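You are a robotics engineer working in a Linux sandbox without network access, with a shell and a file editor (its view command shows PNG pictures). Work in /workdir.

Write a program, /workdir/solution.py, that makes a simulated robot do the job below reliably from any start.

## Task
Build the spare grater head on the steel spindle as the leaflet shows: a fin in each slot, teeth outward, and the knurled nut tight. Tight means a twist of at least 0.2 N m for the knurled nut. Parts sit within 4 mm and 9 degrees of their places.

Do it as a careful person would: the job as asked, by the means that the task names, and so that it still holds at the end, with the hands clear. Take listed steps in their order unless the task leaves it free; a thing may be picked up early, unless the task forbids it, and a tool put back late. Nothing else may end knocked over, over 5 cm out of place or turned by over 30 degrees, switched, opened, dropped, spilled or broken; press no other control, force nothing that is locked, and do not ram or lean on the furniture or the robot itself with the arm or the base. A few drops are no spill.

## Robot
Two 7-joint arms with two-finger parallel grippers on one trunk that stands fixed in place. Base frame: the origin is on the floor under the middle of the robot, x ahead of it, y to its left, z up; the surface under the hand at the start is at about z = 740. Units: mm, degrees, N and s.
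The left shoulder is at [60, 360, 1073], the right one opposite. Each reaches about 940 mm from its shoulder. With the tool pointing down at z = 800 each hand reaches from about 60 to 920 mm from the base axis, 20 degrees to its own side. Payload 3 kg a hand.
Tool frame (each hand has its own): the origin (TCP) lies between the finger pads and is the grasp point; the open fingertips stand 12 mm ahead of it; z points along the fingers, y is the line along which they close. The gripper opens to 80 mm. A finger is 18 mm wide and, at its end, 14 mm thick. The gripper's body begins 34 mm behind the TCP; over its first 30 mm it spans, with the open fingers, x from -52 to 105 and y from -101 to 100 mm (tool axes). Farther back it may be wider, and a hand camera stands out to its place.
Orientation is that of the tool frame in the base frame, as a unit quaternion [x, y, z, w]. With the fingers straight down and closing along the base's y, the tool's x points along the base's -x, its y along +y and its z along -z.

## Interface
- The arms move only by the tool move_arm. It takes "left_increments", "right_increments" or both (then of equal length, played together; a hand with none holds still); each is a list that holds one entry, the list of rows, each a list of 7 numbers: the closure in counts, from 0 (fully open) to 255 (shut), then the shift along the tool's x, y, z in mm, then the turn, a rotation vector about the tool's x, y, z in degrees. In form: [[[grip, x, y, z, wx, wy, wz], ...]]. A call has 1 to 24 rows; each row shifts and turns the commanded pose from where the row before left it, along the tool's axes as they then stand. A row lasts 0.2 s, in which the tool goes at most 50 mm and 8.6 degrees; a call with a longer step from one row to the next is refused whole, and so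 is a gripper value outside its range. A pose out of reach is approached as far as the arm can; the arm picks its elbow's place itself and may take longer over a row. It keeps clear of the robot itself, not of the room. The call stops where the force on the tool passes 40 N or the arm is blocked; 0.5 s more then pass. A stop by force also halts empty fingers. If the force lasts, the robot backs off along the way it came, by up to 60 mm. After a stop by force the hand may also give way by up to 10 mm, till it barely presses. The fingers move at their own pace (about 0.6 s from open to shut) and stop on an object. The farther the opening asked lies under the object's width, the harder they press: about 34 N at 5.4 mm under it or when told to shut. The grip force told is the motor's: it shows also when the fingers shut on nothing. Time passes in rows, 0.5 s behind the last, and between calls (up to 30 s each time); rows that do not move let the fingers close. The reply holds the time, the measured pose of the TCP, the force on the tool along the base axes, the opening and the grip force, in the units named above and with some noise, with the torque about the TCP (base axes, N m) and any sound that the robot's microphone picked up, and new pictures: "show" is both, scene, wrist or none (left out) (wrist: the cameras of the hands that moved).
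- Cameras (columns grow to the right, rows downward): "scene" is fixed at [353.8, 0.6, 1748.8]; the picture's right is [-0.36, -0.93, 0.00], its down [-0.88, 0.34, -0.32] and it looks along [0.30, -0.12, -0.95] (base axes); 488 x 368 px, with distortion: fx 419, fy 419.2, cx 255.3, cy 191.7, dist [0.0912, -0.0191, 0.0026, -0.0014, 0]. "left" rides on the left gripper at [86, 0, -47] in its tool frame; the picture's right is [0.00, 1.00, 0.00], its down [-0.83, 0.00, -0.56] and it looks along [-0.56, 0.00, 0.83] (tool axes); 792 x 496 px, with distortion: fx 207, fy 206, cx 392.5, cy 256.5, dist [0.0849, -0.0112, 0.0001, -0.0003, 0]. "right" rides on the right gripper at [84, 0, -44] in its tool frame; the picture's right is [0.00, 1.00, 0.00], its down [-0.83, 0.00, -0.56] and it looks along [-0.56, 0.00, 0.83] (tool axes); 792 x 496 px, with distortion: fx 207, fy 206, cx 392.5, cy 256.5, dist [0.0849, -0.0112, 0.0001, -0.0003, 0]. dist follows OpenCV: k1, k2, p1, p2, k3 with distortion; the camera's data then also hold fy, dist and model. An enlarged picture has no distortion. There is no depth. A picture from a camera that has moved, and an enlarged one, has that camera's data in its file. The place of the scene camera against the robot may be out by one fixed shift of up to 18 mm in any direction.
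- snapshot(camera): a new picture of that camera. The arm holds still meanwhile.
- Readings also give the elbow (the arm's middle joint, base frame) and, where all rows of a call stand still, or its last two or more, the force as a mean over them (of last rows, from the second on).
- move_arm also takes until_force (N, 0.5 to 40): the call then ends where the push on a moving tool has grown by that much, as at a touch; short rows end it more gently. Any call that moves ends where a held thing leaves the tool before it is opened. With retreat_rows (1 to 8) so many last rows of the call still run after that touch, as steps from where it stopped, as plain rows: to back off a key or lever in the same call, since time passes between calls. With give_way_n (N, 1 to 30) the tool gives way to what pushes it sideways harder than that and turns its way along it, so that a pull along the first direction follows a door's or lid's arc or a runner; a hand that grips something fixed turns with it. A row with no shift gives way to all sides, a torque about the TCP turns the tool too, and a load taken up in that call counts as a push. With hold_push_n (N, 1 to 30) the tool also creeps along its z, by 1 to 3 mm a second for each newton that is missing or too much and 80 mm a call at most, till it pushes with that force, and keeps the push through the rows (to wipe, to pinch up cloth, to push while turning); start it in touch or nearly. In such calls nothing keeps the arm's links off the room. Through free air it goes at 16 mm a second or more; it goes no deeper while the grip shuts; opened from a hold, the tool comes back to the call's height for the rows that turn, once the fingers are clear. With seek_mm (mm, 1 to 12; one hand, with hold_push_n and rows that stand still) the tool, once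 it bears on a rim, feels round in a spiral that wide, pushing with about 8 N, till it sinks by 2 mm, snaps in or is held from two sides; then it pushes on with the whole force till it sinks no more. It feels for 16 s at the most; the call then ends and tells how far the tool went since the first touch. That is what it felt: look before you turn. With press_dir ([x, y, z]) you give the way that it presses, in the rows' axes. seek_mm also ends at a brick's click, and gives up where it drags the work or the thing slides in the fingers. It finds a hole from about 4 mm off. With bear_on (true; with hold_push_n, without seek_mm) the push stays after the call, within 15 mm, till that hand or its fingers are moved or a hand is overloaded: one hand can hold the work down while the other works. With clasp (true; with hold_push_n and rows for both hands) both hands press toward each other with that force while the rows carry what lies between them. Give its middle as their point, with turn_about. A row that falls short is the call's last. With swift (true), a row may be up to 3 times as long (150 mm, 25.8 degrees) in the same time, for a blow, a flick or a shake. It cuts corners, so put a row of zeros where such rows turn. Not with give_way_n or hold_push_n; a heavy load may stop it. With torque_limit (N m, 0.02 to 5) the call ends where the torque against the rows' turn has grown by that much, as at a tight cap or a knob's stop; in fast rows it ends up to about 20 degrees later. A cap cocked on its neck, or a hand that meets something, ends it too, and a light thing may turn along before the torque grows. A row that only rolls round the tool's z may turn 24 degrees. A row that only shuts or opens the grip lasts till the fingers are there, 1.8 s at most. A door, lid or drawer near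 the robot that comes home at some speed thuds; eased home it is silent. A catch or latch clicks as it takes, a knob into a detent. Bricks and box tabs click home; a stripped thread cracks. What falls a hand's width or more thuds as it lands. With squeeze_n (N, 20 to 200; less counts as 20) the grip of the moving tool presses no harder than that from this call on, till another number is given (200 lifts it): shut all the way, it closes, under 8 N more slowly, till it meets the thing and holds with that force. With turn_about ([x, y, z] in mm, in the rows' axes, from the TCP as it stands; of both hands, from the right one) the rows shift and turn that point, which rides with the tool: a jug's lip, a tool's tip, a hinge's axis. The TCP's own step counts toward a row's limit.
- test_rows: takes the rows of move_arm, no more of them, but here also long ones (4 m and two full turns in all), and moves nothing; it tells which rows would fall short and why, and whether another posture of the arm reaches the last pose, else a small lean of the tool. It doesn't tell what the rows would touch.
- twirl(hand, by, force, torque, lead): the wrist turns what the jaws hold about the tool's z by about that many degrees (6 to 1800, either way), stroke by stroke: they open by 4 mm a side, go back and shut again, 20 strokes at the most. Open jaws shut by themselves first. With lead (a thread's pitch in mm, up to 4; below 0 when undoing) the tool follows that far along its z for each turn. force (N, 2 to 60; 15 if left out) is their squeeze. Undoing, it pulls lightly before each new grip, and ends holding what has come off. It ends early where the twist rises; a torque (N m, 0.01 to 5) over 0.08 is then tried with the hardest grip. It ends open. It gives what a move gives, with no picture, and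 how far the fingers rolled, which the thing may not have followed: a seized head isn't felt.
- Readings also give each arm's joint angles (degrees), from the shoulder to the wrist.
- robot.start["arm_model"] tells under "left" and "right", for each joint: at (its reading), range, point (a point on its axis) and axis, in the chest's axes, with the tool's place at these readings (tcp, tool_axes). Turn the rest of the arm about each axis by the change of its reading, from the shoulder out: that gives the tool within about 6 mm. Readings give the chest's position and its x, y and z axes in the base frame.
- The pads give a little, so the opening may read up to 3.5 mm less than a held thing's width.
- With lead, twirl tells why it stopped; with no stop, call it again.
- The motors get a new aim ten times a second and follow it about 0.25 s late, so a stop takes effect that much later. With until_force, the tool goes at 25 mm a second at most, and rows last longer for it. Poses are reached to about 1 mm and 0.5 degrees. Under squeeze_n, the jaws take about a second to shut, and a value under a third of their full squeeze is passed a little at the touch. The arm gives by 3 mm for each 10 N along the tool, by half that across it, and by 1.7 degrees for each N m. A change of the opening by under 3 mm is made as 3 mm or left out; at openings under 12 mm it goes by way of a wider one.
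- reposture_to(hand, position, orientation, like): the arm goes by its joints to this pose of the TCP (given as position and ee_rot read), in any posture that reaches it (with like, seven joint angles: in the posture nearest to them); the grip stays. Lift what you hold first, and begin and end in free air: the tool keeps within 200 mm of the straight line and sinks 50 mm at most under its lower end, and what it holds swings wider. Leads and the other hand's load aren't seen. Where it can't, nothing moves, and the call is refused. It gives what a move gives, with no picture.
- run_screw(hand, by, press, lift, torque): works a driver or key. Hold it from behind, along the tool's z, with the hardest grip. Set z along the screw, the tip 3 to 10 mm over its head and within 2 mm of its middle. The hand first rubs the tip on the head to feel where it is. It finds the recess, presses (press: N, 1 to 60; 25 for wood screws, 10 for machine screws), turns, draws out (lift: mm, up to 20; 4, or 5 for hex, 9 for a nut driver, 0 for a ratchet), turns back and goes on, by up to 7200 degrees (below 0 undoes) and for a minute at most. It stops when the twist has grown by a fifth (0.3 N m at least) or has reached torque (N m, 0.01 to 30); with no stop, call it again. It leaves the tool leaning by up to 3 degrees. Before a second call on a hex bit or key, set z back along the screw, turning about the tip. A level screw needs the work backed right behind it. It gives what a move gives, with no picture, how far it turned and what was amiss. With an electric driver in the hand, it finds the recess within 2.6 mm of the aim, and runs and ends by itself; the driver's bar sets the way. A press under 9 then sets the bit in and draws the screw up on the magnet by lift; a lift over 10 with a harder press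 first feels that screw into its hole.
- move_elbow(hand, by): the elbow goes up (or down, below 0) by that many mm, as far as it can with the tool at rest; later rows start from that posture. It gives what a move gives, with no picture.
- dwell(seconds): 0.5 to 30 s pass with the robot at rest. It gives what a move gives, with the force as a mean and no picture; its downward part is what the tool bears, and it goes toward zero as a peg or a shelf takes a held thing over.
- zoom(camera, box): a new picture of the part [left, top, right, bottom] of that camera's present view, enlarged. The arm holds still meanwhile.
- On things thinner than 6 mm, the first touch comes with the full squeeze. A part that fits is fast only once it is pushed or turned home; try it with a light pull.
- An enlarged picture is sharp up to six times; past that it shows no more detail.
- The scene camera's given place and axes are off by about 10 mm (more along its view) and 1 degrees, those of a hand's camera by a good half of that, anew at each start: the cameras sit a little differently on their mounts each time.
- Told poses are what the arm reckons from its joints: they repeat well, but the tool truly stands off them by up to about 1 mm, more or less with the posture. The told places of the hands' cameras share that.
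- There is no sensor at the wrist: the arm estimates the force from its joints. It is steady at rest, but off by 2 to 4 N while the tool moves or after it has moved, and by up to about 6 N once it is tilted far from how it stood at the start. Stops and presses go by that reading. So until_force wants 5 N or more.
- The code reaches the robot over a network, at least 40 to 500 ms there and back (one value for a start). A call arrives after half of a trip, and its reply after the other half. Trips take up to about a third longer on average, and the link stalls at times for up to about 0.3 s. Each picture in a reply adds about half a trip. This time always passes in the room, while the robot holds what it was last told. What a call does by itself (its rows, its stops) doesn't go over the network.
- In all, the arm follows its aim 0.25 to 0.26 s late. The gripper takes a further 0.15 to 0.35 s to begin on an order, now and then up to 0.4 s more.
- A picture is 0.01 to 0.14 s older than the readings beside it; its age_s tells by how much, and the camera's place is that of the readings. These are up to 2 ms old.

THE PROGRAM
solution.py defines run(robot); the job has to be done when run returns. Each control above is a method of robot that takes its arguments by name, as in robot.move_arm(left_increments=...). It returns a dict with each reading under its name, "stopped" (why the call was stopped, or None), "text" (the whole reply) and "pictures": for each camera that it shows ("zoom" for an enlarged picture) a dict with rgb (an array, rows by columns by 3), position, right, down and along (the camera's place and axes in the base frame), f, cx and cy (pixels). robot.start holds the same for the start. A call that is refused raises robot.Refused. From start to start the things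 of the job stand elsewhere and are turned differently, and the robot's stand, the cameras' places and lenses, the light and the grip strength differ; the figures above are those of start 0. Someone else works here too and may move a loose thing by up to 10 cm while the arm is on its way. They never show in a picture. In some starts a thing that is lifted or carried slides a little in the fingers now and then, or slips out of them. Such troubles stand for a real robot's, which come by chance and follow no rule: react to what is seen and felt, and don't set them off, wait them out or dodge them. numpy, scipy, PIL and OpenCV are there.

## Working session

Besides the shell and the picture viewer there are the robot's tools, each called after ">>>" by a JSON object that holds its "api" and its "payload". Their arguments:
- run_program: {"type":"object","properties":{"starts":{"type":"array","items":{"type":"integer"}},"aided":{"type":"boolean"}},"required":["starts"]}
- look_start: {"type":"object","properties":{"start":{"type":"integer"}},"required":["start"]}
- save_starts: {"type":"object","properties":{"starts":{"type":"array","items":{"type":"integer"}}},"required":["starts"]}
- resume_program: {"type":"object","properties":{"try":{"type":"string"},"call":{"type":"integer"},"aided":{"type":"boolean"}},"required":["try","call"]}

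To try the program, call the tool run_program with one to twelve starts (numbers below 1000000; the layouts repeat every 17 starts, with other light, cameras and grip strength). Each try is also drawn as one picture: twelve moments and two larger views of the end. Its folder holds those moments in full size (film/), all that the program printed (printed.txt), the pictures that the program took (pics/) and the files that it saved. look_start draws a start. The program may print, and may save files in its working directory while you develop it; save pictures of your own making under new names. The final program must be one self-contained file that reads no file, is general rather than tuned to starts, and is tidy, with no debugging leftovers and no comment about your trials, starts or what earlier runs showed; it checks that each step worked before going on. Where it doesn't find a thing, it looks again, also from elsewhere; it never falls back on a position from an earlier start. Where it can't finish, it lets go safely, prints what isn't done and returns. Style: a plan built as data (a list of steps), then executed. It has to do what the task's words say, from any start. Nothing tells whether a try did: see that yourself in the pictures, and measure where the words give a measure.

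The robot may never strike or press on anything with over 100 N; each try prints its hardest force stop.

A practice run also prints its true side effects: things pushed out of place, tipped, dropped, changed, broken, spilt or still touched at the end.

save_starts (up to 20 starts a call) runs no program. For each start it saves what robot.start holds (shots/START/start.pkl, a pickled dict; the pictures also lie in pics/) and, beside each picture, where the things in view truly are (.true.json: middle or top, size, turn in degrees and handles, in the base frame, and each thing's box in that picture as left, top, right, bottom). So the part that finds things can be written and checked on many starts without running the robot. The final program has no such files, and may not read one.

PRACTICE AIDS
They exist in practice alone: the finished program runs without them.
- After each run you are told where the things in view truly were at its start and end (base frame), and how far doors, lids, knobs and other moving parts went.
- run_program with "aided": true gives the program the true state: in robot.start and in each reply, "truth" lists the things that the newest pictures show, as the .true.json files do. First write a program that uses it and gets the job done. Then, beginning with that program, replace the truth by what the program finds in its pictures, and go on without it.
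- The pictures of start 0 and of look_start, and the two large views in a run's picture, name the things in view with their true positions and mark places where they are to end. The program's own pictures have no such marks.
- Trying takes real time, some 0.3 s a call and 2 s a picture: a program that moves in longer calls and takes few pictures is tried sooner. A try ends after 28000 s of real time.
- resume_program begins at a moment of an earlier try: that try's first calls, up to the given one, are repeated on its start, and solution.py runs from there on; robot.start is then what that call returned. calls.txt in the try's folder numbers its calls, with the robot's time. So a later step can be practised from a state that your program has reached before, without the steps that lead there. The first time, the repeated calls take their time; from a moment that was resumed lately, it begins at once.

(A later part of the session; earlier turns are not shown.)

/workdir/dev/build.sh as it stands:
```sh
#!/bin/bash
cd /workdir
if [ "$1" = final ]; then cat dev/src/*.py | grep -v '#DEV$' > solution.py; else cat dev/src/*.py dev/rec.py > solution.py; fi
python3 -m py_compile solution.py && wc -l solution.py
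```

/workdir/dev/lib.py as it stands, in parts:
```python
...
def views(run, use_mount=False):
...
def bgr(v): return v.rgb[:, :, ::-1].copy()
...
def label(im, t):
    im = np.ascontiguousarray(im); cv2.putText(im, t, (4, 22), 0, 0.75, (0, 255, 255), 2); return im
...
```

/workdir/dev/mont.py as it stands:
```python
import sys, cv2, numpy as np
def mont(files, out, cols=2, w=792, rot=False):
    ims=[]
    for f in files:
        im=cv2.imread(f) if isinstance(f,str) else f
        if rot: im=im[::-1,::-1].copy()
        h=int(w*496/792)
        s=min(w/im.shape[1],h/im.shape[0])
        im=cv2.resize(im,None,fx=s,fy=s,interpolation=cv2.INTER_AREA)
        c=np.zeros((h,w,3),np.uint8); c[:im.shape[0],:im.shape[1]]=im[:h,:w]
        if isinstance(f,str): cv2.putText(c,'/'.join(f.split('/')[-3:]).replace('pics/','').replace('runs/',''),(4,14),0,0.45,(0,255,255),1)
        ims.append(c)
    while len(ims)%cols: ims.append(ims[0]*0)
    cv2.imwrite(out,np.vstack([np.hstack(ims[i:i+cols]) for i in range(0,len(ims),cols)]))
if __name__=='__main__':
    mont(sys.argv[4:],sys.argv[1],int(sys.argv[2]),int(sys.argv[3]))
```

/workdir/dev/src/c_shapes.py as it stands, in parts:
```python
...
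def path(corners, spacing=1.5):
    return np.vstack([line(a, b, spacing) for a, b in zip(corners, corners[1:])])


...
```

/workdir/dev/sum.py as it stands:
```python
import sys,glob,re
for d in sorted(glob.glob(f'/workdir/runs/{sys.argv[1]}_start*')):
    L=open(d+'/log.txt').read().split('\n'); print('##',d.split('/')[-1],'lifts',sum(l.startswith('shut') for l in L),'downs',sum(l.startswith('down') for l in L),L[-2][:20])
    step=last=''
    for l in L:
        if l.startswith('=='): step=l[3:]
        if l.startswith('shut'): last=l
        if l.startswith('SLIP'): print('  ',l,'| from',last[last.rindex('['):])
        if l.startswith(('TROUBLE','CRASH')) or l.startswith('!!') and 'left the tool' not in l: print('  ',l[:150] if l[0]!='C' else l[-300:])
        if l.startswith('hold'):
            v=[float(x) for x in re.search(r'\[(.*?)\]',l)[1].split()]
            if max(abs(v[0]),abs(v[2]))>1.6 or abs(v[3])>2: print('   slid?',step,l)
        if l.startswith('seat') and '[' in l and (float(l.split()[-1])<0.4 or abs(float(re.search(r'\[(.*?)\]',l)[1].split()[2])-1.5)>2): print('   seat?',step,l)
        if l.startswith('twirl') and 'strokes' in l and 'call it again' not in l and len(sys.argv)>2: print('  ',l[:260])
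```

>>> {"api": "run_program", "payload": {"starts": [10,11], "aided": true}}

```text
start 10: the program ran to its end; ended at 449 s after 275 calls; force stops 0; side effects: gh nut was dropped, not set down; gh back was dropped, not set down; picture: runs/033_start10/film.png
truly, at the start (base frame, mm): brass back plate middle [647.0, 137.0, 760.0], turned -1.0 degrees; slotted hub middle [623.0, -174.0, 747.0], turned 94.0 degrees; toothed fin middle [508.0, 51.0, 772.0], turned 177.0 degrees; toothed fin middle [505.0, 13.0, 772.0], turned 177.0 degrees; toothed fin middle [503.0, -25.0, 772.0], turned 177.0 degrees; toothed fin middle [501.0, -63.0, 772.0], turned 177.0 degrees; toothed fin middle [498.0, -101.0, 772.0], turned 177.0 degrees; toothed fin middle [496.0, -139.0, 772.0], turned 177.0 degrees; toothed fin middle [494.0, -177.0, 772.0], turned 177.0 degrees; toothed fin middle [492.0, -214.0, 772.0], turned 177.0 degrees; nose cap middle [394.0, 47.0, 749.0], turned -104.0 degrees; fibre washer middle [572.0, 138.0, 759.0], turned -1.0 degrees; knurled nut middle [579.0, 54.0, 750.0], turned 94.0 degrees; washer rest middle [612.0, 137.0, 749.0], turned -91.0 degrees; drain disc middle [675.0, 240.0, 755.0], turned 0.0 degrees; perforated sleeve middle [545.0, 285.0, 769.0], turned 0.0 degrees
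truly, at the end (base frame, mm): brass back plate middle [571.0, 193.0, 747.0], turned 39.0 degrees; slotted hub middle [629.0, -173.0, 747.0], turned 96.0 degrees; toothed fin middle [508.0, 51.0, 772.0], turned 177.0 degrees; toothed fin middle [505.0, 13.0, 772.0], turned 177.0 degrees; toothed fin middle [503.0, -25.0, 772.0], turned 177.0 degrees; toothed fin middle [501.0, -63.0, 772.0], turned 177.0 degrees; toothed fin middle [498.0, -101.0, 772.0], turned 177.0 degrees; toothed fin middle [496.0, -139.0, 772.0], turned 177.0 degrees; toothed fin middle [494.0, -177.0, 772.0], turned 177.0 degrees; toothed fin middle [492.0, -215.0, 772.0], turned 177.0 degrees; nose cap middle [490.0, 103.0, 749.0], turned -115.0 degrees; fibre washer middle [571.0, 154.0, 749.0], turned -7.0 degrees; knurled nut middle [574.0, -36.0, 750.0], turned 114.0 degrees; head leaflet middle [880.0, -237.0, 873.0], turned -89.0 degrees; steel spindle middle [635.0, -45.0, 825.0], turned -90.0 degrees; steel cup middle [505.0, 395.0, 757.0], turned 0.0 degrees

start 11: the program ran to its end; ended at 447 s after 297 calls; force stops 0; side effects: gh hub was dropped, not set down; gh back was dropped, not set down; gh nut was dropped, not set down; picture: runs/033_start11/film.png
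truly, at the start (base frame, mm): brass back plate middle [624.0, 126.0, 760.0], turned 24.0 degrees; slotted hub middle [767.0, 67.0, 747.0], turned -98.0 degrees; toothed fin middle [547.0, -40.0, 772.0], turned -170.0 degrees; toothed fin middle [554.0, -77.0, 772.0], turned -170.0 degrees; toothed fin middle [561.0, -115.0, 772.0], turned -170.0 degrees; toothed fin middle [568.0, -152.0, 772.0], turned -170.0 degrees; toothed fin middle [574.0, -189.0, 772.0], turned -170.0 degrees; toothed fin middle [581.0, -227.0, 772.0], turned -170.0 degrees; toothed fin middle [588.0, -264.0, 772.0], turned -170.0 degrees; toothed fin middle [595.0, -302.0, 772.0], turned -170.0 degrees; nose cap middle [697.0, -162.0, 749.0], turned -12.0 degrees; fibre washer middle [556.0, 96.0, 759.0], turned 24.0 degrees; knurled nut middle [601.0, -369.0, 750.0], turned 163.0 degrees; perforated sleeve middle [595.0, 285.0, 769.0], turned 0.0 degrees; washer rest middle [592.0, 112.0, 749.0], turned -66.0 degrees; steel spindle middle [685.0, -45.0, 825.0], turned -90.0 degrees
truly, at the end (base frame, mm): brass back plate middle [575.0, 160.0, 748.0], turned 36.0 degrees; slotted hub middle [591.0, -19.0, 755.0], turned -19.0 degrees; toothed fin middle [545.0, -41.0, 772.0], turned -169.0 degrees; toothed fin middle [552.0, -78.0, 772.0], turned -169.0 degrees; toothed fin middle [557.0, -116.0, 772.0], turned -169.0 degrees; toothed fin middle [564.0, -153.0, 772.0], turned -169.0 degrees; toothed fin middle [571.0, -190.0, 772.0], turned -169.0 degrees; toothed fin middle [578.0, -228.0, 772.0], turned -169.0 degrees; toothed fin middle [588.0, -265.0, 772.0], turned -169.0 degrees; toothed fin middle [595.0, -302.0, 772.0], turned -169.0 degrees; nose cap middle [641.0, -127.0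, 749.0], turned -38.0 degrees; fibre washer middle [635.0, -118.0, 759.0], turned 54.0 degrees; knurled nut middle [657.0, -278.0, 750.0], turned 51.0 degrees; head leaflet middle [873.0, -248.0, 873.0], turned -93.0 degrees; steel spindle middle [685.0, -45.0, 825.0], turned -90.0 degrees; steel cup middle [555.0, 395.0, 757.0], turned 0.0 degrees
```

```bash
cd /workdir; for d in runs/033_start1*; do echo $d; grep -h '^DROP\|^T \|CRASH\|SLIP\|^survey' $d/log.txt | cut -c1-420; done
```

```text
runs/033_start10
survey {'holder': [506.0, -82.0, 740.0, 176.0], 'stand': [634.0, -44.0, 740.0, -0.0], 'rest': [610.0, 136.0, 740.0, -2.0], 'drain disc': [672.0, 238.0, 740.0, -0.0], 'brass plate': [646.0, 142.0, 758.0, -0.0], 'slotted hub': [624.0, -174.0, 740.0, -0.0], 'nose cap': [394.0, 46.0, 740.0, -0.0], 'red washer': [572.0, 140.0, 758.0, -0.0], 'knurled nut': [578.0, 54.0, 740.0, -0.0]}
DROP brass plate 8 [577.61 145.95 918.11 -83.89  37.99] ([571.0, 193.0, 747.0], 39.0, 11, [738.0, 757.0]) 94
SLIP None [ 623.4 -178.7  903. ] 170.70
T what the right hand held has slipped out
DROP nose cap 3 [393.21  47.11 922.62 200.     0.  ] ([414.0, 54.0, 749.0], -110.0, 0, [740.0, 758.0]) 134
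DROP nose cap 3 [412.2   55.05 922.66 200.     0.  ] ([487.0, 102.0, 749.0], -115.0, 0, [740.0, 758.0]) 157
DROP nose cap 3 [486.2  103.49 922.65 135.     0.  ] ([490.0, 103.0, 749.0], -115.0, 0, [740.0, 758.0]) 180
T there is no clear way to the red washer
DROP knurled nut 4 [544.84  25.95 922.66 -10.     0.  ] ([536.0, 20.0, 764.0], 95.0, 0, [754.0, 773.0]) 208
DROP knurled nut 3 [552.42  -3.96 924.09   2.    -0.04] ([575.0, -36.0, 750.0], 114.0, 0, [740.0, 759.0]) 227
DROP knurled nut 0 [573.65 -35.74 813.15 195.     0.  ] ([574.0, -36.0, 750.0], 114.0, 0, [740.0, 759.0]) 257
survey {'stand': [635.0, -45.3, 740.1, 0.1], 'holder': [504.0, -82.0, 740.1, 176.0], 'rest': [610.0, 136.0, 740.1, -2.0], 'drain disc': [672.0, 238.0, 740.1, -0.0], 'brass plate': [570.0, 192.0, 758.1, -0.0], 'slotted hub': [628.0, -172.0, 740.1, -0.0], 'nose cap': [490.0, 102.0, 740.1, -0.0], 'red washer': [570.0, 154.0, 758.1, -0.0], 'knurled nut': [572.0, -38.0, 740.1, -0.0]}
runs/033_start11
survey {'holder': [576.0, -170.0, 740.0, -170.0], 'stand': [684.0, -46.0, 740.0, -0.0], 'rest': [592.0, 110.0, 740.0, 26.0], 'drain disc': [722.0, 236.0, 740.0, -0.0], 'brass plate': [624.0, 130.0, 758.0, -0.0], 'slotted hub': [766.0, 66.0, 740.0, -0.0], 'nose cap': [698.0, -162.0, 740.0, -0.0], 'red washer': [554.0, 100.0, 758.0, -0.0], 'knurled nut': [600.0, -372.0, 740.0, -0.0]}
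DROP brass plate 3 [ 607.92  126.76  918.33 -107.08   37.98] ([575.0, 160.0, 748.0], 36.0, 12, [739.0, 757.0]) 97
DROP slotted hub 8 [655.14 -21.65 928.67 156.    38.22] ([591.0, -19.0, 755.0], -19.0, 162, [737.0, 774.0]) 133
DROP nose cap 9 [ 643.06 -149.46  922.07  -12.      0.  ] ([647.0, -141.0, 749.0], 20.0, 0, [740.0, 758.0]) 154
DROP nose cap 11 [ 636.81 -132.48  922.07  136.67    0.  ] ([631.0, -132.0, 749.0], -38.0, 0, [740.0, 758.0]) 177
DROP nose cap 0 [ 633.46 -133.    813.14   10.     10.  ] ([641.0, -127.0, 749.0], -38.0, 0, [740.0, 758.0]) 198
DROP red washer 8 [606.21 -77.7  922.07  24.    -0.09] ([635.0, -118.0, 759.0], 54.0, 0, [758.0, 761.0]) 220
DROP knurled nut 5 [ 618.92 -320.12  922.1   100.83    0.04] ([623.0, -307.0, 764.0], 145.0, 0, [754.0, 773.0]) 243
DROP knurled nut 1 [ 623.27 -305.43  878.16  -30.      0.  ] ([622.0, -284.0, 764.0], 151.0, 0, [754.0, 773.0]) 262
DROP knurled nut 1 [ 621.53 -284.09  878.16    5.      0.  ] ([657.0, -278.0, 750.0], 51.0, 180, [740.0, 760.0]) 279
survey {'stand': [684.2, -44.8, 739.6, 0.2], 'holder': [576.0, -170.0, 739.6, -168.0], 'rest': [592.0, 112.0, 739.6, 26.0], 'drain disc': [722.0, 236.0, 739.6, -0.0], 'brass plate': [574.0, 160.0, 757.6, -0.0], 'slotted hub': [590.0, -18.0, 739.6, -0.0], 'nose cap': [684.0, 372.0, 739.6, -0.0], 'red washer': [634.0, -122.0, 757.6, -0.0], 'knurled nut': [656.0, -278.0, 739.6, -0.0]}
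```

```bash
cd /workdir; export OMP_NUM_THREADS=1; python3 - <<'E'
import sys; sys.path.insert(0,'dev')
from lib import *
ims=[]
for r in ('033_start10','033_start11'):
    V,H,T=views('runs/'+r,True); sv=[v for v in V if v.tag=='survey'][-4:]
    ims+=[label(bgr(v),r) for v in (sv[0],sv[2])]
mont(ims,'tmp/m.png',2,950)
E
grep -n 'SLIP' -B6 -A6 runs/033_start10/log.txt | cut -c1-200
```

```text
43-at right [ 624.8  -176.97  847.27  -75.     38.  ] [6.2, 30.8, 3.6, 112.4, 47.8, 52.7, 49.1] 158.00
44-found slotted hub [ 622.61 -175.39  739.03] 4.42 0.84
45-   settle [-0.2  -0.06  0.8 ]
46-shut 55.00 39.00 [-7.85 -0.01 15.79 38.12 79.23] [ 623.6 -178.8  756.3] 167.30
47-chose the spindle right [632.48 -42.78 838.39 135.    38.12] clear 16 of 10 strain 0.81
48-!! call 109 stopped in row 4 (right hand): the held thing left the tool; the commanded pose is now the measured one {} 0]] / stopped in row 4 (right hand): the held thing left the tool; the command
49:SLIP None [ 623.4 -178.7  903. ] 170.70
50-T what the right hand held has slipped out
51-chose the nose cap right [394.   46.  754.5 200.    0. ] clear 10 of 306 strain 0.87
52-elbow -63.88 -31.23
53-at right [394.   46.  844.5 200.    0. ] [30.6, 19.7, 18.9, 132.0, -12.8, 29.9, -140.2] 188.50
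54-found nose cap [393.21  47.11 741.1 ] -0.00 0.98
55-   settle [-0.29  0.51  0.6 ]
```

View /workdir/tmp/m.png

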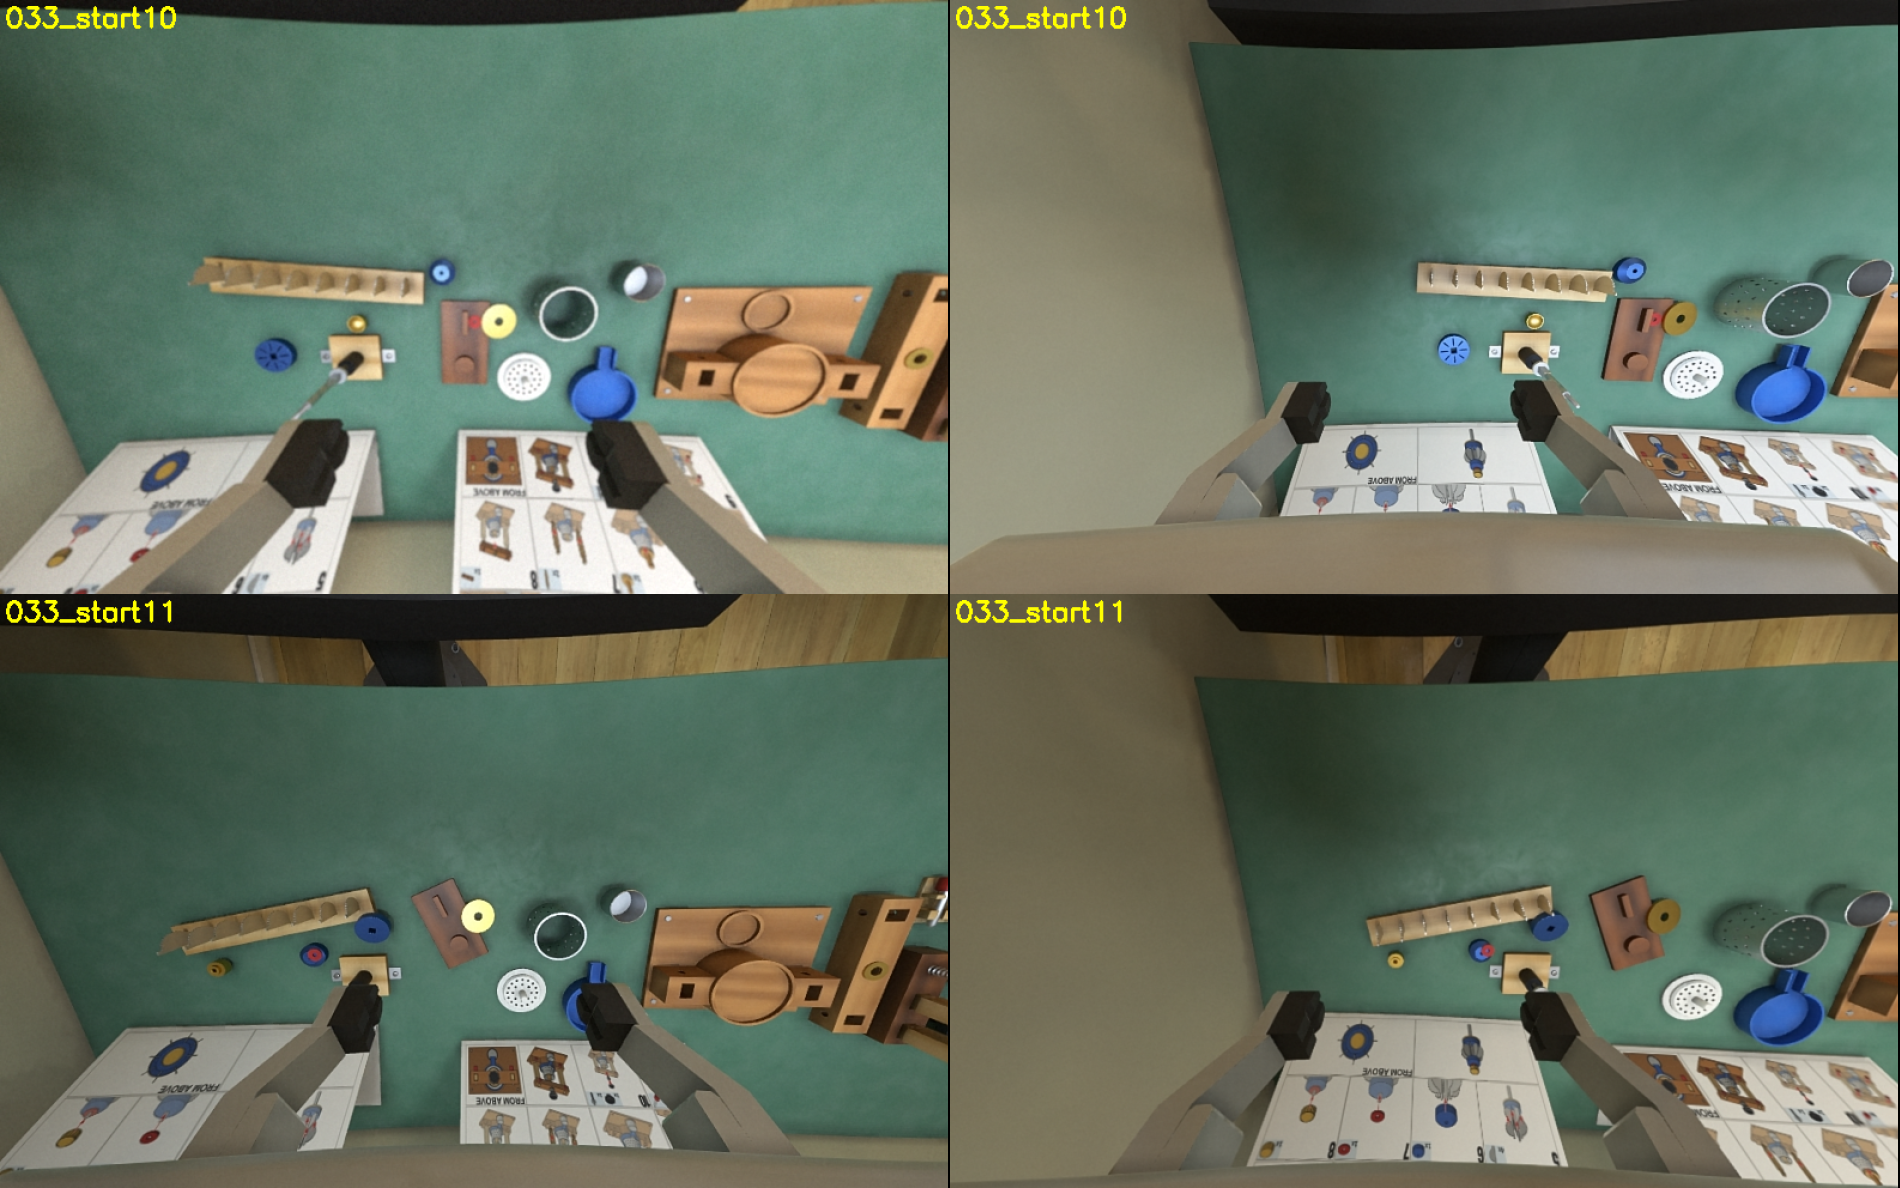

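```bash
cd /workdir; dev/build.sh
```

```text
1851 solution.py
```

>>> {"api": "run_program", "payload": {"starts": [26,27,28,34]}}

```text
start 26: the program ran to its end; ended at 1163 s after 829 calls; force stops 0; side effects: none; picture: runs/034_start26/film.png
truly, at the start (base frame, mm): brass back plate middle [862.0, 104.0, 760.0], turned -11.0 degrees; slotted hub middle [564.0, -212.0, 747.0], turned -70.0 degrees; toothed fin middle [704.0, 15.0, 772.0], turned 167.0 degrees; toothed fin middle [695.0, -22.0, 772.0], turned 167.0 degrees; toothed fin middle [686.0, -59.0, 772.0], turned 167.0 degrees; toothed fin middle [678.0, -96.0, 772.0], turned 167.0 degrees; toothed fin middle [669.0, -133.0, 772.0], turned 167.0 degrees; toothed fin middle [661.0, -170.0, 772.0], turned 167.0 degrees; toothed fin middle [652.0, -207.0, 772.0], turned 167.0 degrees; toothed fin middle [644.0, -244.0, 772.0], turned 167.0 degrees; nose cap middle [850.0, -280.0, 749.0], turned -51.0 degrees; fibre washer middle [788.0, 118.0, 759.0], turned -11.0 degrees; knurled nut middle [840.0, -166.0, 750.0], turned -159.0 degrees; perforated sleeve middle [695.0, 285.0, 769.0], turned 0.0 degrees; steel spindle middle [785.0, -45.0, 825.0], turned -90.0 degrees; drain disc middle [825.0, 240.0, 755.0], turned 0.0 degrees
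truly, at the end (base frame, mm): brass back plate middle [785.0, -46.0, 810.0], turned -13.0 degrees; slotted hub middle [785.0, -45.0, 819.0], turned -97.0 degrees; toothed fin middle [808.0, -46.0, 844.0], turned -7.0 degrees; toothed fin middle [784.0, -68.0, 844.0], turned -97.0 degrees; toothed fin middle [762.0, -44.0, 844.0], turned 173.0 degrees; toothed fin middle [786.0, -23.0, 844.0], turned 83.0 degrees; toothed fin middle [801.0, -62.0, 844.0], turned -52.0 degrees; toothed fin middle [766.0, -58.0, 844.0], turned -142.0 degrees; toothed fin middle [770.0, -29.0, 844.0], turned 128.0 degrees; toothed fin middle [803.0, -31.0, 844.0], turned 38.0 degrees; nose cap middle [785.0, -45.0, 877.0], turned -45.0 degrees; fibre washer middle [785.0, -45.0, 887.0], turned -27.0 degrees; knurled nut middle [785.0, -45.0, 898.0], turned 10.0 degrees; steel cup middle [655.0, 395.0, 757.0], turned 0.0 degrees; perforated sleeve middle [695.0, 285.0, 769.0], turned 0.0 degrees
Could not put on the brass plate: the right arm was held up (stopped in row 3 (right hand): the arm was blocked; the commanded pose is now the measured one).
Could not put on the brass plate: the right arm was held up (stopped in row 1 (right hand): the arm was blocked (forearm on something outside); the commanded pose is now the measured one).
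Could not put on the brass plate: the right arm was held up (stopped in row 1 (right hand): the arm was blocked; the commanded pose is now the measured one).
Could not put on the brass plate: the right arm was held up (stopped in row 1 (right hand): the arm was blocked; the commanded pose is now the measured one).
Could not put on the slotted hub: there is no clear way to the spindle.
The grater head is built.

start 27: the program ran to its end; ended at 942 s after 707 calls; force stops 0; side effects: none; picture: runs/034_start27/film.png
truly, at the start (base frame, mm): brass back plate middle [647.0, 137.0, 760.0], turned -1.0 degrees; slotted hub middle [623.0, -174.0, 747.0], turned 94.0 degrees; toothed fin middle [508.0, 51.0, 772.0], turned 177.0 degrees; toothed fin middle [505.0, 13.0, 772.0], turned 177.0 degrees; toothed fin middle [503.0, -25.0, 772.0], turned 177.0 degrees; toothed fin middle [501.0, -63.0, 772.0], turned 177.0 degrees; toothed fin middle [498.0, -101.0, 772.0], turned 177.0 degrees; toothed fin middle [496.0, -139.0, 772.0], turned 177.0 degrees; toothed fin middle [494.0, -177.0, 772.0], turned 177.0 degrees; toothed fin middle [492.0, -214.0, 772.0], turned 177.0 degrees; nose cap middle [394.0, 47.0, 749.0], turned -104.0 degrees; fibre washer middle [572.0, 138.0, 759.0], turned -1.0 degrees; knurled nut middle [579.0, 54.0, 750.0], turned 94.0 degrees; steel spindle middle [635.0, -45.0, 825.0], turned -90.0 degrees; head leaflet middle [880.0, -237.0, 873.0], turned -89.0 degrees; fin holder middle [506.0, -82.0, 747.0], turned -93.0 degrees
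truly, at the end (base frame, mm): brass back plate middle [636.0, -45.0, 810.0], turned -173.0 degrees; slotted hub middle [635.0, -45.0, 819.0], turned 85.0 degrees; toothed fin middle [637.0, -22.0, 844.0], turned 85.0 degrees; toothed fin middle [648.0, -64.0, 844.0], turned -50.0 degrees; toothed fin middle [618.0, -60.0, 844.0], turned -140.0 degrees; toothed fin middle [619.0, -28.0, 844.0], turned 130.0 degrees; toothed fin middle [653.0, -30.0, 844.0], turned 40.0 degrees; toothed fin middle [631.0, -67.0, 844.0], turned -95.0 degrees; toothed fin middle [612.0, -45.0, 844.0], turned 175.0 degrees; toothed fin middle [658.0, -45.0, 844.0], turned -5.0 degrees; nose cap middle [634.0, -45.0, 877.0], turned -39.0 degrees; fibre washer middle [634.0, -45.0, 887.0], turned -12.0 degrees; knurled nut middle [635.0, -45.0, 898.0], turned -84.0 degrees; perforated sleeve middle [545.0, 285.0, 769.0], turned 0.0 degrees; steel cup middle [505.0, 395.0, 757.0], turned 0.0 degrees; spouted drip pan middle [684.0, 370.0, 751.0], turned -90.0 degrees
The grater head is built.

start 28: the program ran to its end; ended at 1792 s after 1128 calls; force stops 0; side effects: none; picture: runs/034_start28/film.png
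truly, at the start (base frame, mm): brass back plate middle [624.0, 126.0, 760.0], turned 24.0 degrees; slotted hub middle [767.0, 67.0, 747.0], turned -98.0 degrees; toothed fin middle [547.0, -40.0, 772.0], turned -170.0 degrees; toothed fin middle [554.0, -77.0, 772.0], turned -170.0 degrees; toothed fin middle [561.0, -115.0, 772.0], turned -170.0 degrees; toothed fin middle [568.0, -152.0, 772.0], turned -170.0 degrees; toothed fin middle [574.0, -189.0, 772.0], turned -170.0 degrees; toothed fin middle [581.0, -227.0, 772.0], turned -170.0 degrees; toothed fin middle [588.0, -264.0, 772.0], turned -170.0 degrees; toothed fin middle [595.0, -302.0, 772.0], turned -170.0 degrees; nose cap middle [697.0, -162.0, 749.0], turned -12.0 degrees; fibre washer middle [556.0, 96.0, 759.0], turned 24.0 degrees; knurled nut middle [601.0, -369.0, 750.0], turned 163.0 degrees; washer rest middle [592.0, 112.0, 749.0], turned -66.0 degrees; steel spindle middle [685.0, -45.0, 825.0], turned -90.0 degrees; fin holder middle [577.0, -170.0, 747.0], turned -80.0 degrees
truly, at the end (base frame, mm): brass back plate middle [685.0, -45.0, 810.0], turned -155.0 degrees; slotted hub middle [685.0, -45.0, 819.0], turned 171.0 degrees; toothed fin middle [688.0, -22.0, 844.0], turned 81.0 degrees; toothed fin middle [667.0, -61.0, 844.0], turned -144.0 degrees; toothed fin middle [697.0, -65.0, 844.0], turned -54.0 degrees; toothed fin middle [673.0, -25.0, 844.0], turned 126.0 degrees; toothed fin middle [703.0, -31.0, 844.0], turned 36.0 degrees; toothed fin middle [681.0, -68.0, 844.0], turned -99.0 degrees; toothed fin middle [662.0, -42.0, 844.0], turned 171.0 degrees; toothed fin middle [708.0, -47.0, 844.0], turned -9.0 degrees; nose cap middle [685.0, -45.0, 877.0], turned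 54.0 degrees; fibre washer middle [685.0, -45.0, 887.0], turned 60.0 degrees; knurled nut middle [685.0, -45.0, 898.0], turned -88.0 degrees; steel cup middle [555.0, 395.0, 757.0], turned 0.0 degrees; perforated sleeve middle [595.0, 285.0, 769.0], turned 0.0 degrees; fin holder middle [578.0, -171.0, 747.0], turned -80.0 degrees
Could not put a fin in the slot at 225 degrees: what the right hand held has slipped out.
Could not put a fin in the slot at 315 degrees: what the right hand held has slipped out.
Could not put a fin in the slot at 315 degrees: what the right hand held has slipped out.
The grater head is built.

start 34: the program ran to its end; ended at 985 s after 725 calls; force stops 0; side effects: none; picture: runs/034_start34/film.png
truly, at the start (base frame, mm): brass back plate middle [775.0, 92.0, 760.0], turned 1.0 degrees; slotted hub middle [469.0, -91.0, 747.0], turned -175.0 degrees; toothed fin middle [596.0, 67.0, 772.0], turned 178.0 degrees; toothed fin middle [595.0, 29.0, 772.0], turned 178.0 degrees; toothed fin middle [593.0, -9.0, 772.0], turned 178.0 degrees; toothed fin middle [591.0, -47.0, 772.0], turned 178.0 degrees; toothed fin middle [590.0, -85.0, 772.0], turned 178.0 degrees; toothed fin middle [588.0, -123.0, 772.0], turned 178.0 degrees; toothed fin middle [587.0, -161.0, 772.0], turned 178.0 degrees; toothed fin middle [585.0, -199.0, 772.0], turned 178.0 degrees; nose cap middle [817.0, 2.0, 749.0], turned -125.0 degrees; fibre washer middle [700.0, 91.0, 759.0], turned 1.0 degrees; knurled nut middle [821.0, -291.0, 750.0], turned -31.0 degrees; perforated sleeve middle [645.0, 285.0, 769.0], turned 0.0 degrees; drain disc middle [775.0, 240.0, 755.0], turned 0.0 degrees; steel cup middle [605.0, 395.0, 757.0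], turned 0.0 degrees
truly, at the end (base frame, mm): brass back plate middle [736.0, -45.0, 810.0], turned 95.0 degrees; slotted hub middle [735.0, -45.0, 819.0], turned -7.0 degrees; toothed fin middle [736.0, -21.0, 844.0], turned 83.0 degrees; toothed fin middle [750.0, -63.0, 844.0], turned -52.0 degrees; toothed fin middle [716.0, -57.0, 844.0], turned -142.0 degrees; toothed fin middle [721.0, -27.0, 844.0], turned 128.0 degrees; toothed fin middle [752.0, -29.0, 844.0], turned 38.0 degrees; toothed fin middle [731.0, -68.0, 844.0], turned -97.0 degrees; toothed fin middle [712.0, -42.0, 844.0], turned 173.0 degrees; toothed fin middle [758.0, -45.0, 844.0], turned -7.0 degrees; nose cap middle [734.0, -45.0, 877.0], turned 9.0 degrees; fibre washer middle [734.0, -45.0, 887.0], turned -19.0 degrees; knurled nut middle [735.0, -45.0, 898.0], turned -176.0 degrees; steel cup middle [605.0, 395.0, 757.0], turned 0.0 degrees; perforated sleeve middle [645.0, 285.0, 769.0], turned 0.0 degrees
The grater head is built.
```

```bash
cd /workdir; python3 dev/sum.py 034
```

```text
## 034_start26 lifts 15 downs 17 cpu 54.31
   !! call 106 stopped in row 3 (right hand): the arm was blocked; the commanded pose is now the measured one {} , [0.0001, 0.0007, 1.0]] / stops so far:
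   TROUBLE put on the brass plate: the right arm was held up (stopped in row 3 (right hand): the arm was blocked; the commanded pose is now the measured 
   !! call 111 stopped in row 1 (right hand): the arm was blocked (forearm on something outside); the commanded pose is now the measured one {} 01, 0.000
   TROUBLE put on the brass plate: the right arm was held up (stopped in row 1 (right hand): the arm was blocked (forearm on something outside); the comm
   !! call 116 stopped in row 1 (right hand): the arm was blocked; the commanded pose is now the measured one {} 001, 1.0]] / hardest press of base, trun
   TROUBLE put on the brass plate: the right arm was held up (stopped in row 1 (right hand): the arm was blocked; the commanded pose is now the measured 
   !! call 121 stopped in row 1 (right hand): the arm was blocked; the commanded pose is now the measured one {} 002, 1.0]] / hardest press of base, trun
   TROUBLE put on the brass plate: the right arm was held up (stopped in row 1 (right hand): the arm was blocked; the commanded pose is now the measured 
   seat? put on the brass plate seat brass plate [-0.98  3.43  7.09] 0.08 0.20
   seat? put on the brass plate seat brass plate [-0.6  -1.02  8.62] 0.07 0.19
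   seat? put on the brass plate seat brass plate [-0.59 -1.03  8.73] 0.07 0.20
   seat? put on the brass plate seat brass plate [-2.14 -3.36 20.41] 0.07 0.17
   seat? put on the brass plate seat brass plate [-3.08 -2.86 21.49] 0.07 0.17
   seat? put on the brass plate seat brass plate [ 1.16 -2.75 23.25] 0.07 0.16
   slid? put on the brass plate hold [-2.23 -0.03 -0.99 -0.62  0.  ] 0.93 56.70
   TROUBLE put on the slotted hub: there is no clear way to the spindle.
   seat? put on the slotted hub seat slotted hub [-1.09 -0.16 -0.27] 10.00 0.00
   seat? put on the slotted hub seat slotted hub [-1.01 -0.13  0.21] 82.14 0.00
   seat? put on the slotted hub seat slotted hub [-2.22 -2.55  8.69] -0.83 0.00
   seat? put on the slotted hub seat slotted hub [ 0.67 -1.79 13.41] 53.65 0.00
   seat? put on the slotted hub seat slotted hub [-2.02  0.02 19.93] 12.48 0.00
   seat? put on the slotted hub seat slotted hub [ 1.36 -3.48 23.28] 63.00 0.00
   seat? put on the nose cap seat nose cap [-1.11  0.54 -0.55] 0.07 0.93
   slid? put on the red washer hold [-2.29  0.01 -0.61 -2.33 -0.01] 0.96 20.30
## 034_start27 lifts 13 downs 25 cpu 32.00
## 034_start28 lifts 16 downs 24 cpu 174.85
   SLIP fin [ 589.1 -101.4  950.7] 543.20 | from [ 552.2 -115.9  786.6] 539.20
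   TROUBLE put a fin in the slot at 225 degrees: what the right hand held has slipped out.
   SLIP fin [ 547.1 -246.5 1012.4] 836.90 | from [ 475.9  -13.3 1027. ] 818.80
   TROUBLE put a fin in the slot at 315 degrees: what the right hand held has slipped out.
   SLIP fin [ 557.6 -177.3  891.5] 996.10 | from [ 475.9  -13.3 1027. ] 818.80
   TROUBLE put a fin in the slot at 315 degrees: what the right hand held has slipped out.
## 034_start34 lifts 14 downs 21 cpu 34.11
```

```bash
cd /workdir; sed -n '/== put on the brass plate/,/== put a fin in the slot at 0/p' runs/034_start26/log.txt | cut -c1-330 | head -90; grep -n '^10[3-9]\|^11[0-2]' runs/034_start26/calls.txt | cut -c1-200; ls runs/034_start26 runs/034_start26/film
```

```text
== put on the brass plate
!! call 106 stopped in row 3 (right hand): the arm was blocked; the commanded pose is now the measured one {} , [0.0001, 0.0007, 1.0]] / stops so far: 1 / stopped in row 3 (right hand): the arm was blocked; the commanded pose is now the measured one
TROUBLE put on the brass plate: the right arm was held up (stopped in row 3 (right hand): the arm was blocked; the commanded pose is now the measured one).
recover right [ 497.9  -325.   1098.2     0.11   -0.11] 42.00 False
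recover left [ 471.8   368.8  1097.8    -0.23    0.34] 80.10 False
!! call 111 stopped in row 1 (right hand): the arm was blocked (forearm on something outside); the commanded pose is now the measured one {} 01, 0.0001, 1.0]] / hardest press of base, trunk or arm so far: 37 N / stops so far: 2 / stopped in row 1 (right hand): the arm was blocked (forearm on something outside); the commanded pos
TROUBLE put on the brass plate: the right arm was held up (stopped in row 1 (right hand): the arm was blocked (forearm on something outside); the commanded pose is now the measured one).
recover right [ 494.   -324.5  1095.5     0.23    0.12] 42.00 False
recover left [ 470.9   369.4  1098.2    -0.23    0.34] 80.10 False
!! call 116 stopped in row 1 (right hand): the arm was blocked; the commanded pose is now the measured one {} 001, 1.0]] / hardest press of base, trunk or arm so far: 37 N / stops so far: 3 / stopped in row 1 (right hand): the arm was blocked; the commanded pose is now the measured one
TROUBLE put on the brass plate: the right arm was held up (stopped in row 1 (right hand): the arm was blocked; the commanded pose is now the measured one).
recover right [ 482.8  -325.5  1095.5     0.46    0.  ] 42.00 False
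recover left [ 470.7   368.7  1098.4    -0.23    0.34] 80.10 False
!! call 121 stopped in row 1 (right hand): the arm was blocked; the commanded pose is now the measured one {} 002, 1.0]] / hardest press of base, trunk or arm so far: 37 N / stops so far: 4 / stopped in row 1 (right hand): the arm was blocked; the commanded pose is now the measured one
TROUBLE put on the brass plate: the right arm was held up (stopped in row 1 (right hand): the arm was blocked; the commanded pose is now the measured one).
recover right [ 474.7  -328.5  1099.4     0.23   -0.11] 42.00 False
recover left [ 470.8   368.3  1098.5    -0.23    0.34] 80.10 False
at left [ 525.21  149.54 1080.      0.     20.  ] [12.9, 4.6, 9.1, 109.1, 6.4, 84.8, 20.5] 163.00
at left [ 765.21  149.54 1080.   -120.     25.  ] [13.2, 33.9, 13.4, 71.8, -33.1, 75.2, -87.0] 168.80
at right [ 525.21 -230.46 1080.      0.     20.  ] [38.3, 0.6, -24.6, 114.1, 4.7, 85.1, 12.1] 179.40
at right [ 765.21 -190.46 1080.    120.     25.  ] [31.6, 30.4, -16.7, 78.9, -17.4, 67.2, -96.0] 184.90
  peaks pine [0.92, 0.21, 0.2]
  peaks walnut [0.66]
  peaks white [0.92, 0.6, 0.43]
  peaks gold [0.67, 0.32, 0.25]
  peaks blue [0.97, 0.64, 0.37]
  peaks blue [0.93, 0.61, 0.46]
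  peaks red [0.76]
  peaks gold [0.97, 0.36, 0.34]
survey {'stand': [785.6, -45.2, 740.2, 0.1], 'holder': [680.0, -116.0, 740.2, 168.0], 'rest': [826.0, 112.0, 740.2, -10.0], 'drain disc': [822.0, 238.0, 740.2, -0.0], 'brass plate': [870.0, 100.0, 758.2, -0.0], 'slotted hub': [566.0, -212.0, 740.2, -0.0], 'nose cap': [848.0, -280.0, 740.2, -0.0], 'red washer': [792.0, 118.0, 758
chose a view of the spindle right [721.31   1.7  939.54 140.    12.  ] clear 16 of 24 strain 0.91
at right [721.31   1.7  939.54 140.    12.  ] [35.0, 42.7, -5.5, 76.1, -9.4, 57.5, -103.9] 192.30
seat brass plate [-0.98  3.43  7.09] 0.08 0.20
seat brass plate [-0.6  -1.02  8.62] 0.07 0.19
seat brass plate [-0.59 -1.03  8.73] 0.07 0.20
seat brass plate [-2.14 -3.36 20.41] 0.07 0.17
seat brass plate [-3.08 -2.86 21.49] 0.07 0.17
seat brass plate [ 1.16 -2.75 23.25] 0.07 0.16
chose the brass plate left [ 866.93  100.27  766.   -185.     38.  ] clear 10 of 20 strain 0.95
at left [ 866.93  100.27  856.   -185.     38.  ] [4.0, 61.4, 18.8, 68.5, -57.3, 21.4, -128.4] 212.30
found brass plate [863.4  103.74 760.26] 0.00 0.92
   settle [ 0.64  0.41 -1.68]
shut 56.70 41.40 [  -2.34   -0.      9.37   37.85 -175.  ] [859.5 104.  769.1] 219.80
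chose the spindle left [ 781.75  -45.15  827.08 -180.     37.85] clear 16 of 5 strain 0.92
elbow 53.58 39.31
at left [ 755.25   -5.15  923.08 -180.     37.85] [22.9, 41.4, 5.8, 89.2, -55.7, 24.1, -107.0] 224.60
tip [ 0.74 -0.16  1.76] 0.73
hold [-2.23 -0.03 -0.99 -0.62  0.  ] 0.93 56.70
   settle [-0.37  0.47  0.94]
   settle [ 0.23 -0.13  0.14]
   settle [-0.17 -0.23 -0.06]
   settle [ 0.03 -0.03 -0.66]
down [ 0.  0. -0.] [ 0.47 -0.87] 86.96 True [-1.5, -1.9, -0.3]
   settle [-1.07  0.07  0.3 ]
   settle [ 0.33  0.2  -0.5 ]
   settle [-0.07  0.27 -0.5 ]
   settle [-0.37  0.07  0.6 ]
down [ 0.7  0.  -0. ] [0.87 0.02] 86.66 True [-0.1, -2.6, 0.1]
   settle [-1.12  0.48 -0.1 ]
   settle [-0.03  0.3  -0.  ]
   settle [-0.42 -0.62 -0.4 ]
   settle [ 0.48 -0.12  0.5 ]
down [ 0.35  0.61 -0.  ] [0.07 0.32] 86.16 True [-0.4, -1.6, -0.3]
   settle [-0.92  0.38 -0.  ]
   settle [-0.82 -0.52 -0.2 ]
   settle [-0.12 -0.02 -0.2 ]
down [-0.35  0.61 -0.  ] [-0.63  0.33] 76.76 False [0.1, -1.5, -1.0]
chose a view of the spindle left [ 714.67  -48.18  936.31 -180.     12.  ] clear 16 of 24 strain 0.91
at left [ 714.67  -48.18  936.31 -180.     12.  ] [15.3, 45.9, 25.0, 76.4, -30.3, 53.6, -131.6] 274.90
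seat brass plate [0.9  0.54 2.32] 0.07 0.97
== put on the slotted hub
elbow 51.53 18.69
chose the slotted hub right [ 564.02 -209.64  757.5   130.     38.  ] clear 10 of 2 strain 0.98
elbow 55.02 53.98
at right [ 564.02 -209.64  847.5   130.     38.  ] [42.3, 19.9, -19.8, 133.2, -64.3, 33.6, -49.3] 294.50
found slotted hub [ 562.78 -211.59  738.83] 20.26 0.96
chose the slotted hub right [ 561.24 -208.92  756.09  120.     38.  ] clear 6 of 2 strain 0.91
at right [ 561.24 -208.92  846.09  120.     38.  ] [41.5, 21.0, -17.2, 130.9, -55.6, 39.8, -47.6] 298.60
found slotted hub [ 563.06 -211.93  738.55] 20.27 0.95
   settle [ 0.02  0.33 -0.28]
shut 54.90 41.70 [  -7.64    0.01   15.55   38.16 -100.12] [ 561.3 -209.5  755.5] 306.10
chose a free place right [ 468.77 -121.81  771.18  -30.     38.16] clear 16 of 57 strain 0.67
elbow 69.16 69.16
elbow 61.34 61.34
at right [ 468.77 -121.81  771.18  -30.     38.16] [31.7, 33.3, -10.4, 121.1, 41.1, 60.3, 19.7] 316.90
TROUBLE put on the slotted hub: there is no clear way to the spindle.
recover right [ 468.4  -121.5   796.1   -29.88   38.24] 71.00 False
recover left [ 469.6   370.3  1098.6    -0.23   -0.11] 67.90 False
at left [ 490.46  114.79 1080.      0.     20.  ] [20.9, 1.4, 5.2, 113.1, 8.6, 83.7, 23.8] 328.90
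at left [ 730.46  114.79 1080.   -120.     25.  ] [18.7, 29.2, 9.9, 78.6, -31.2, 73.4, -83.3] 336.10
103:103 144.3 s move_arm
104:104 146.1 s move_arm
105:105 149.1 s move_arm
106:106 150.4 s move_arm
107:107 150.4 s snapshot
108:108 150.6 s test_rows
109:109 150.7 s snapshot
110:110 152.3 s move_arm
111:111 154.0 s move_arm
112:112 154.1 s snapshot
runs/034_start26:
calls.txt
film
film.png
log.txt
pics
printed.txt
rec.pkl
solution.py

runs/034_start26/film:
00_0s.png
01_37s.png
02_85s.png
03_121s.png
04_170s.png
05_267s.png
06_370s.png
07_574s.png
08_671s.png
09_783s.png
10_965s.png
11_1163s.png
```

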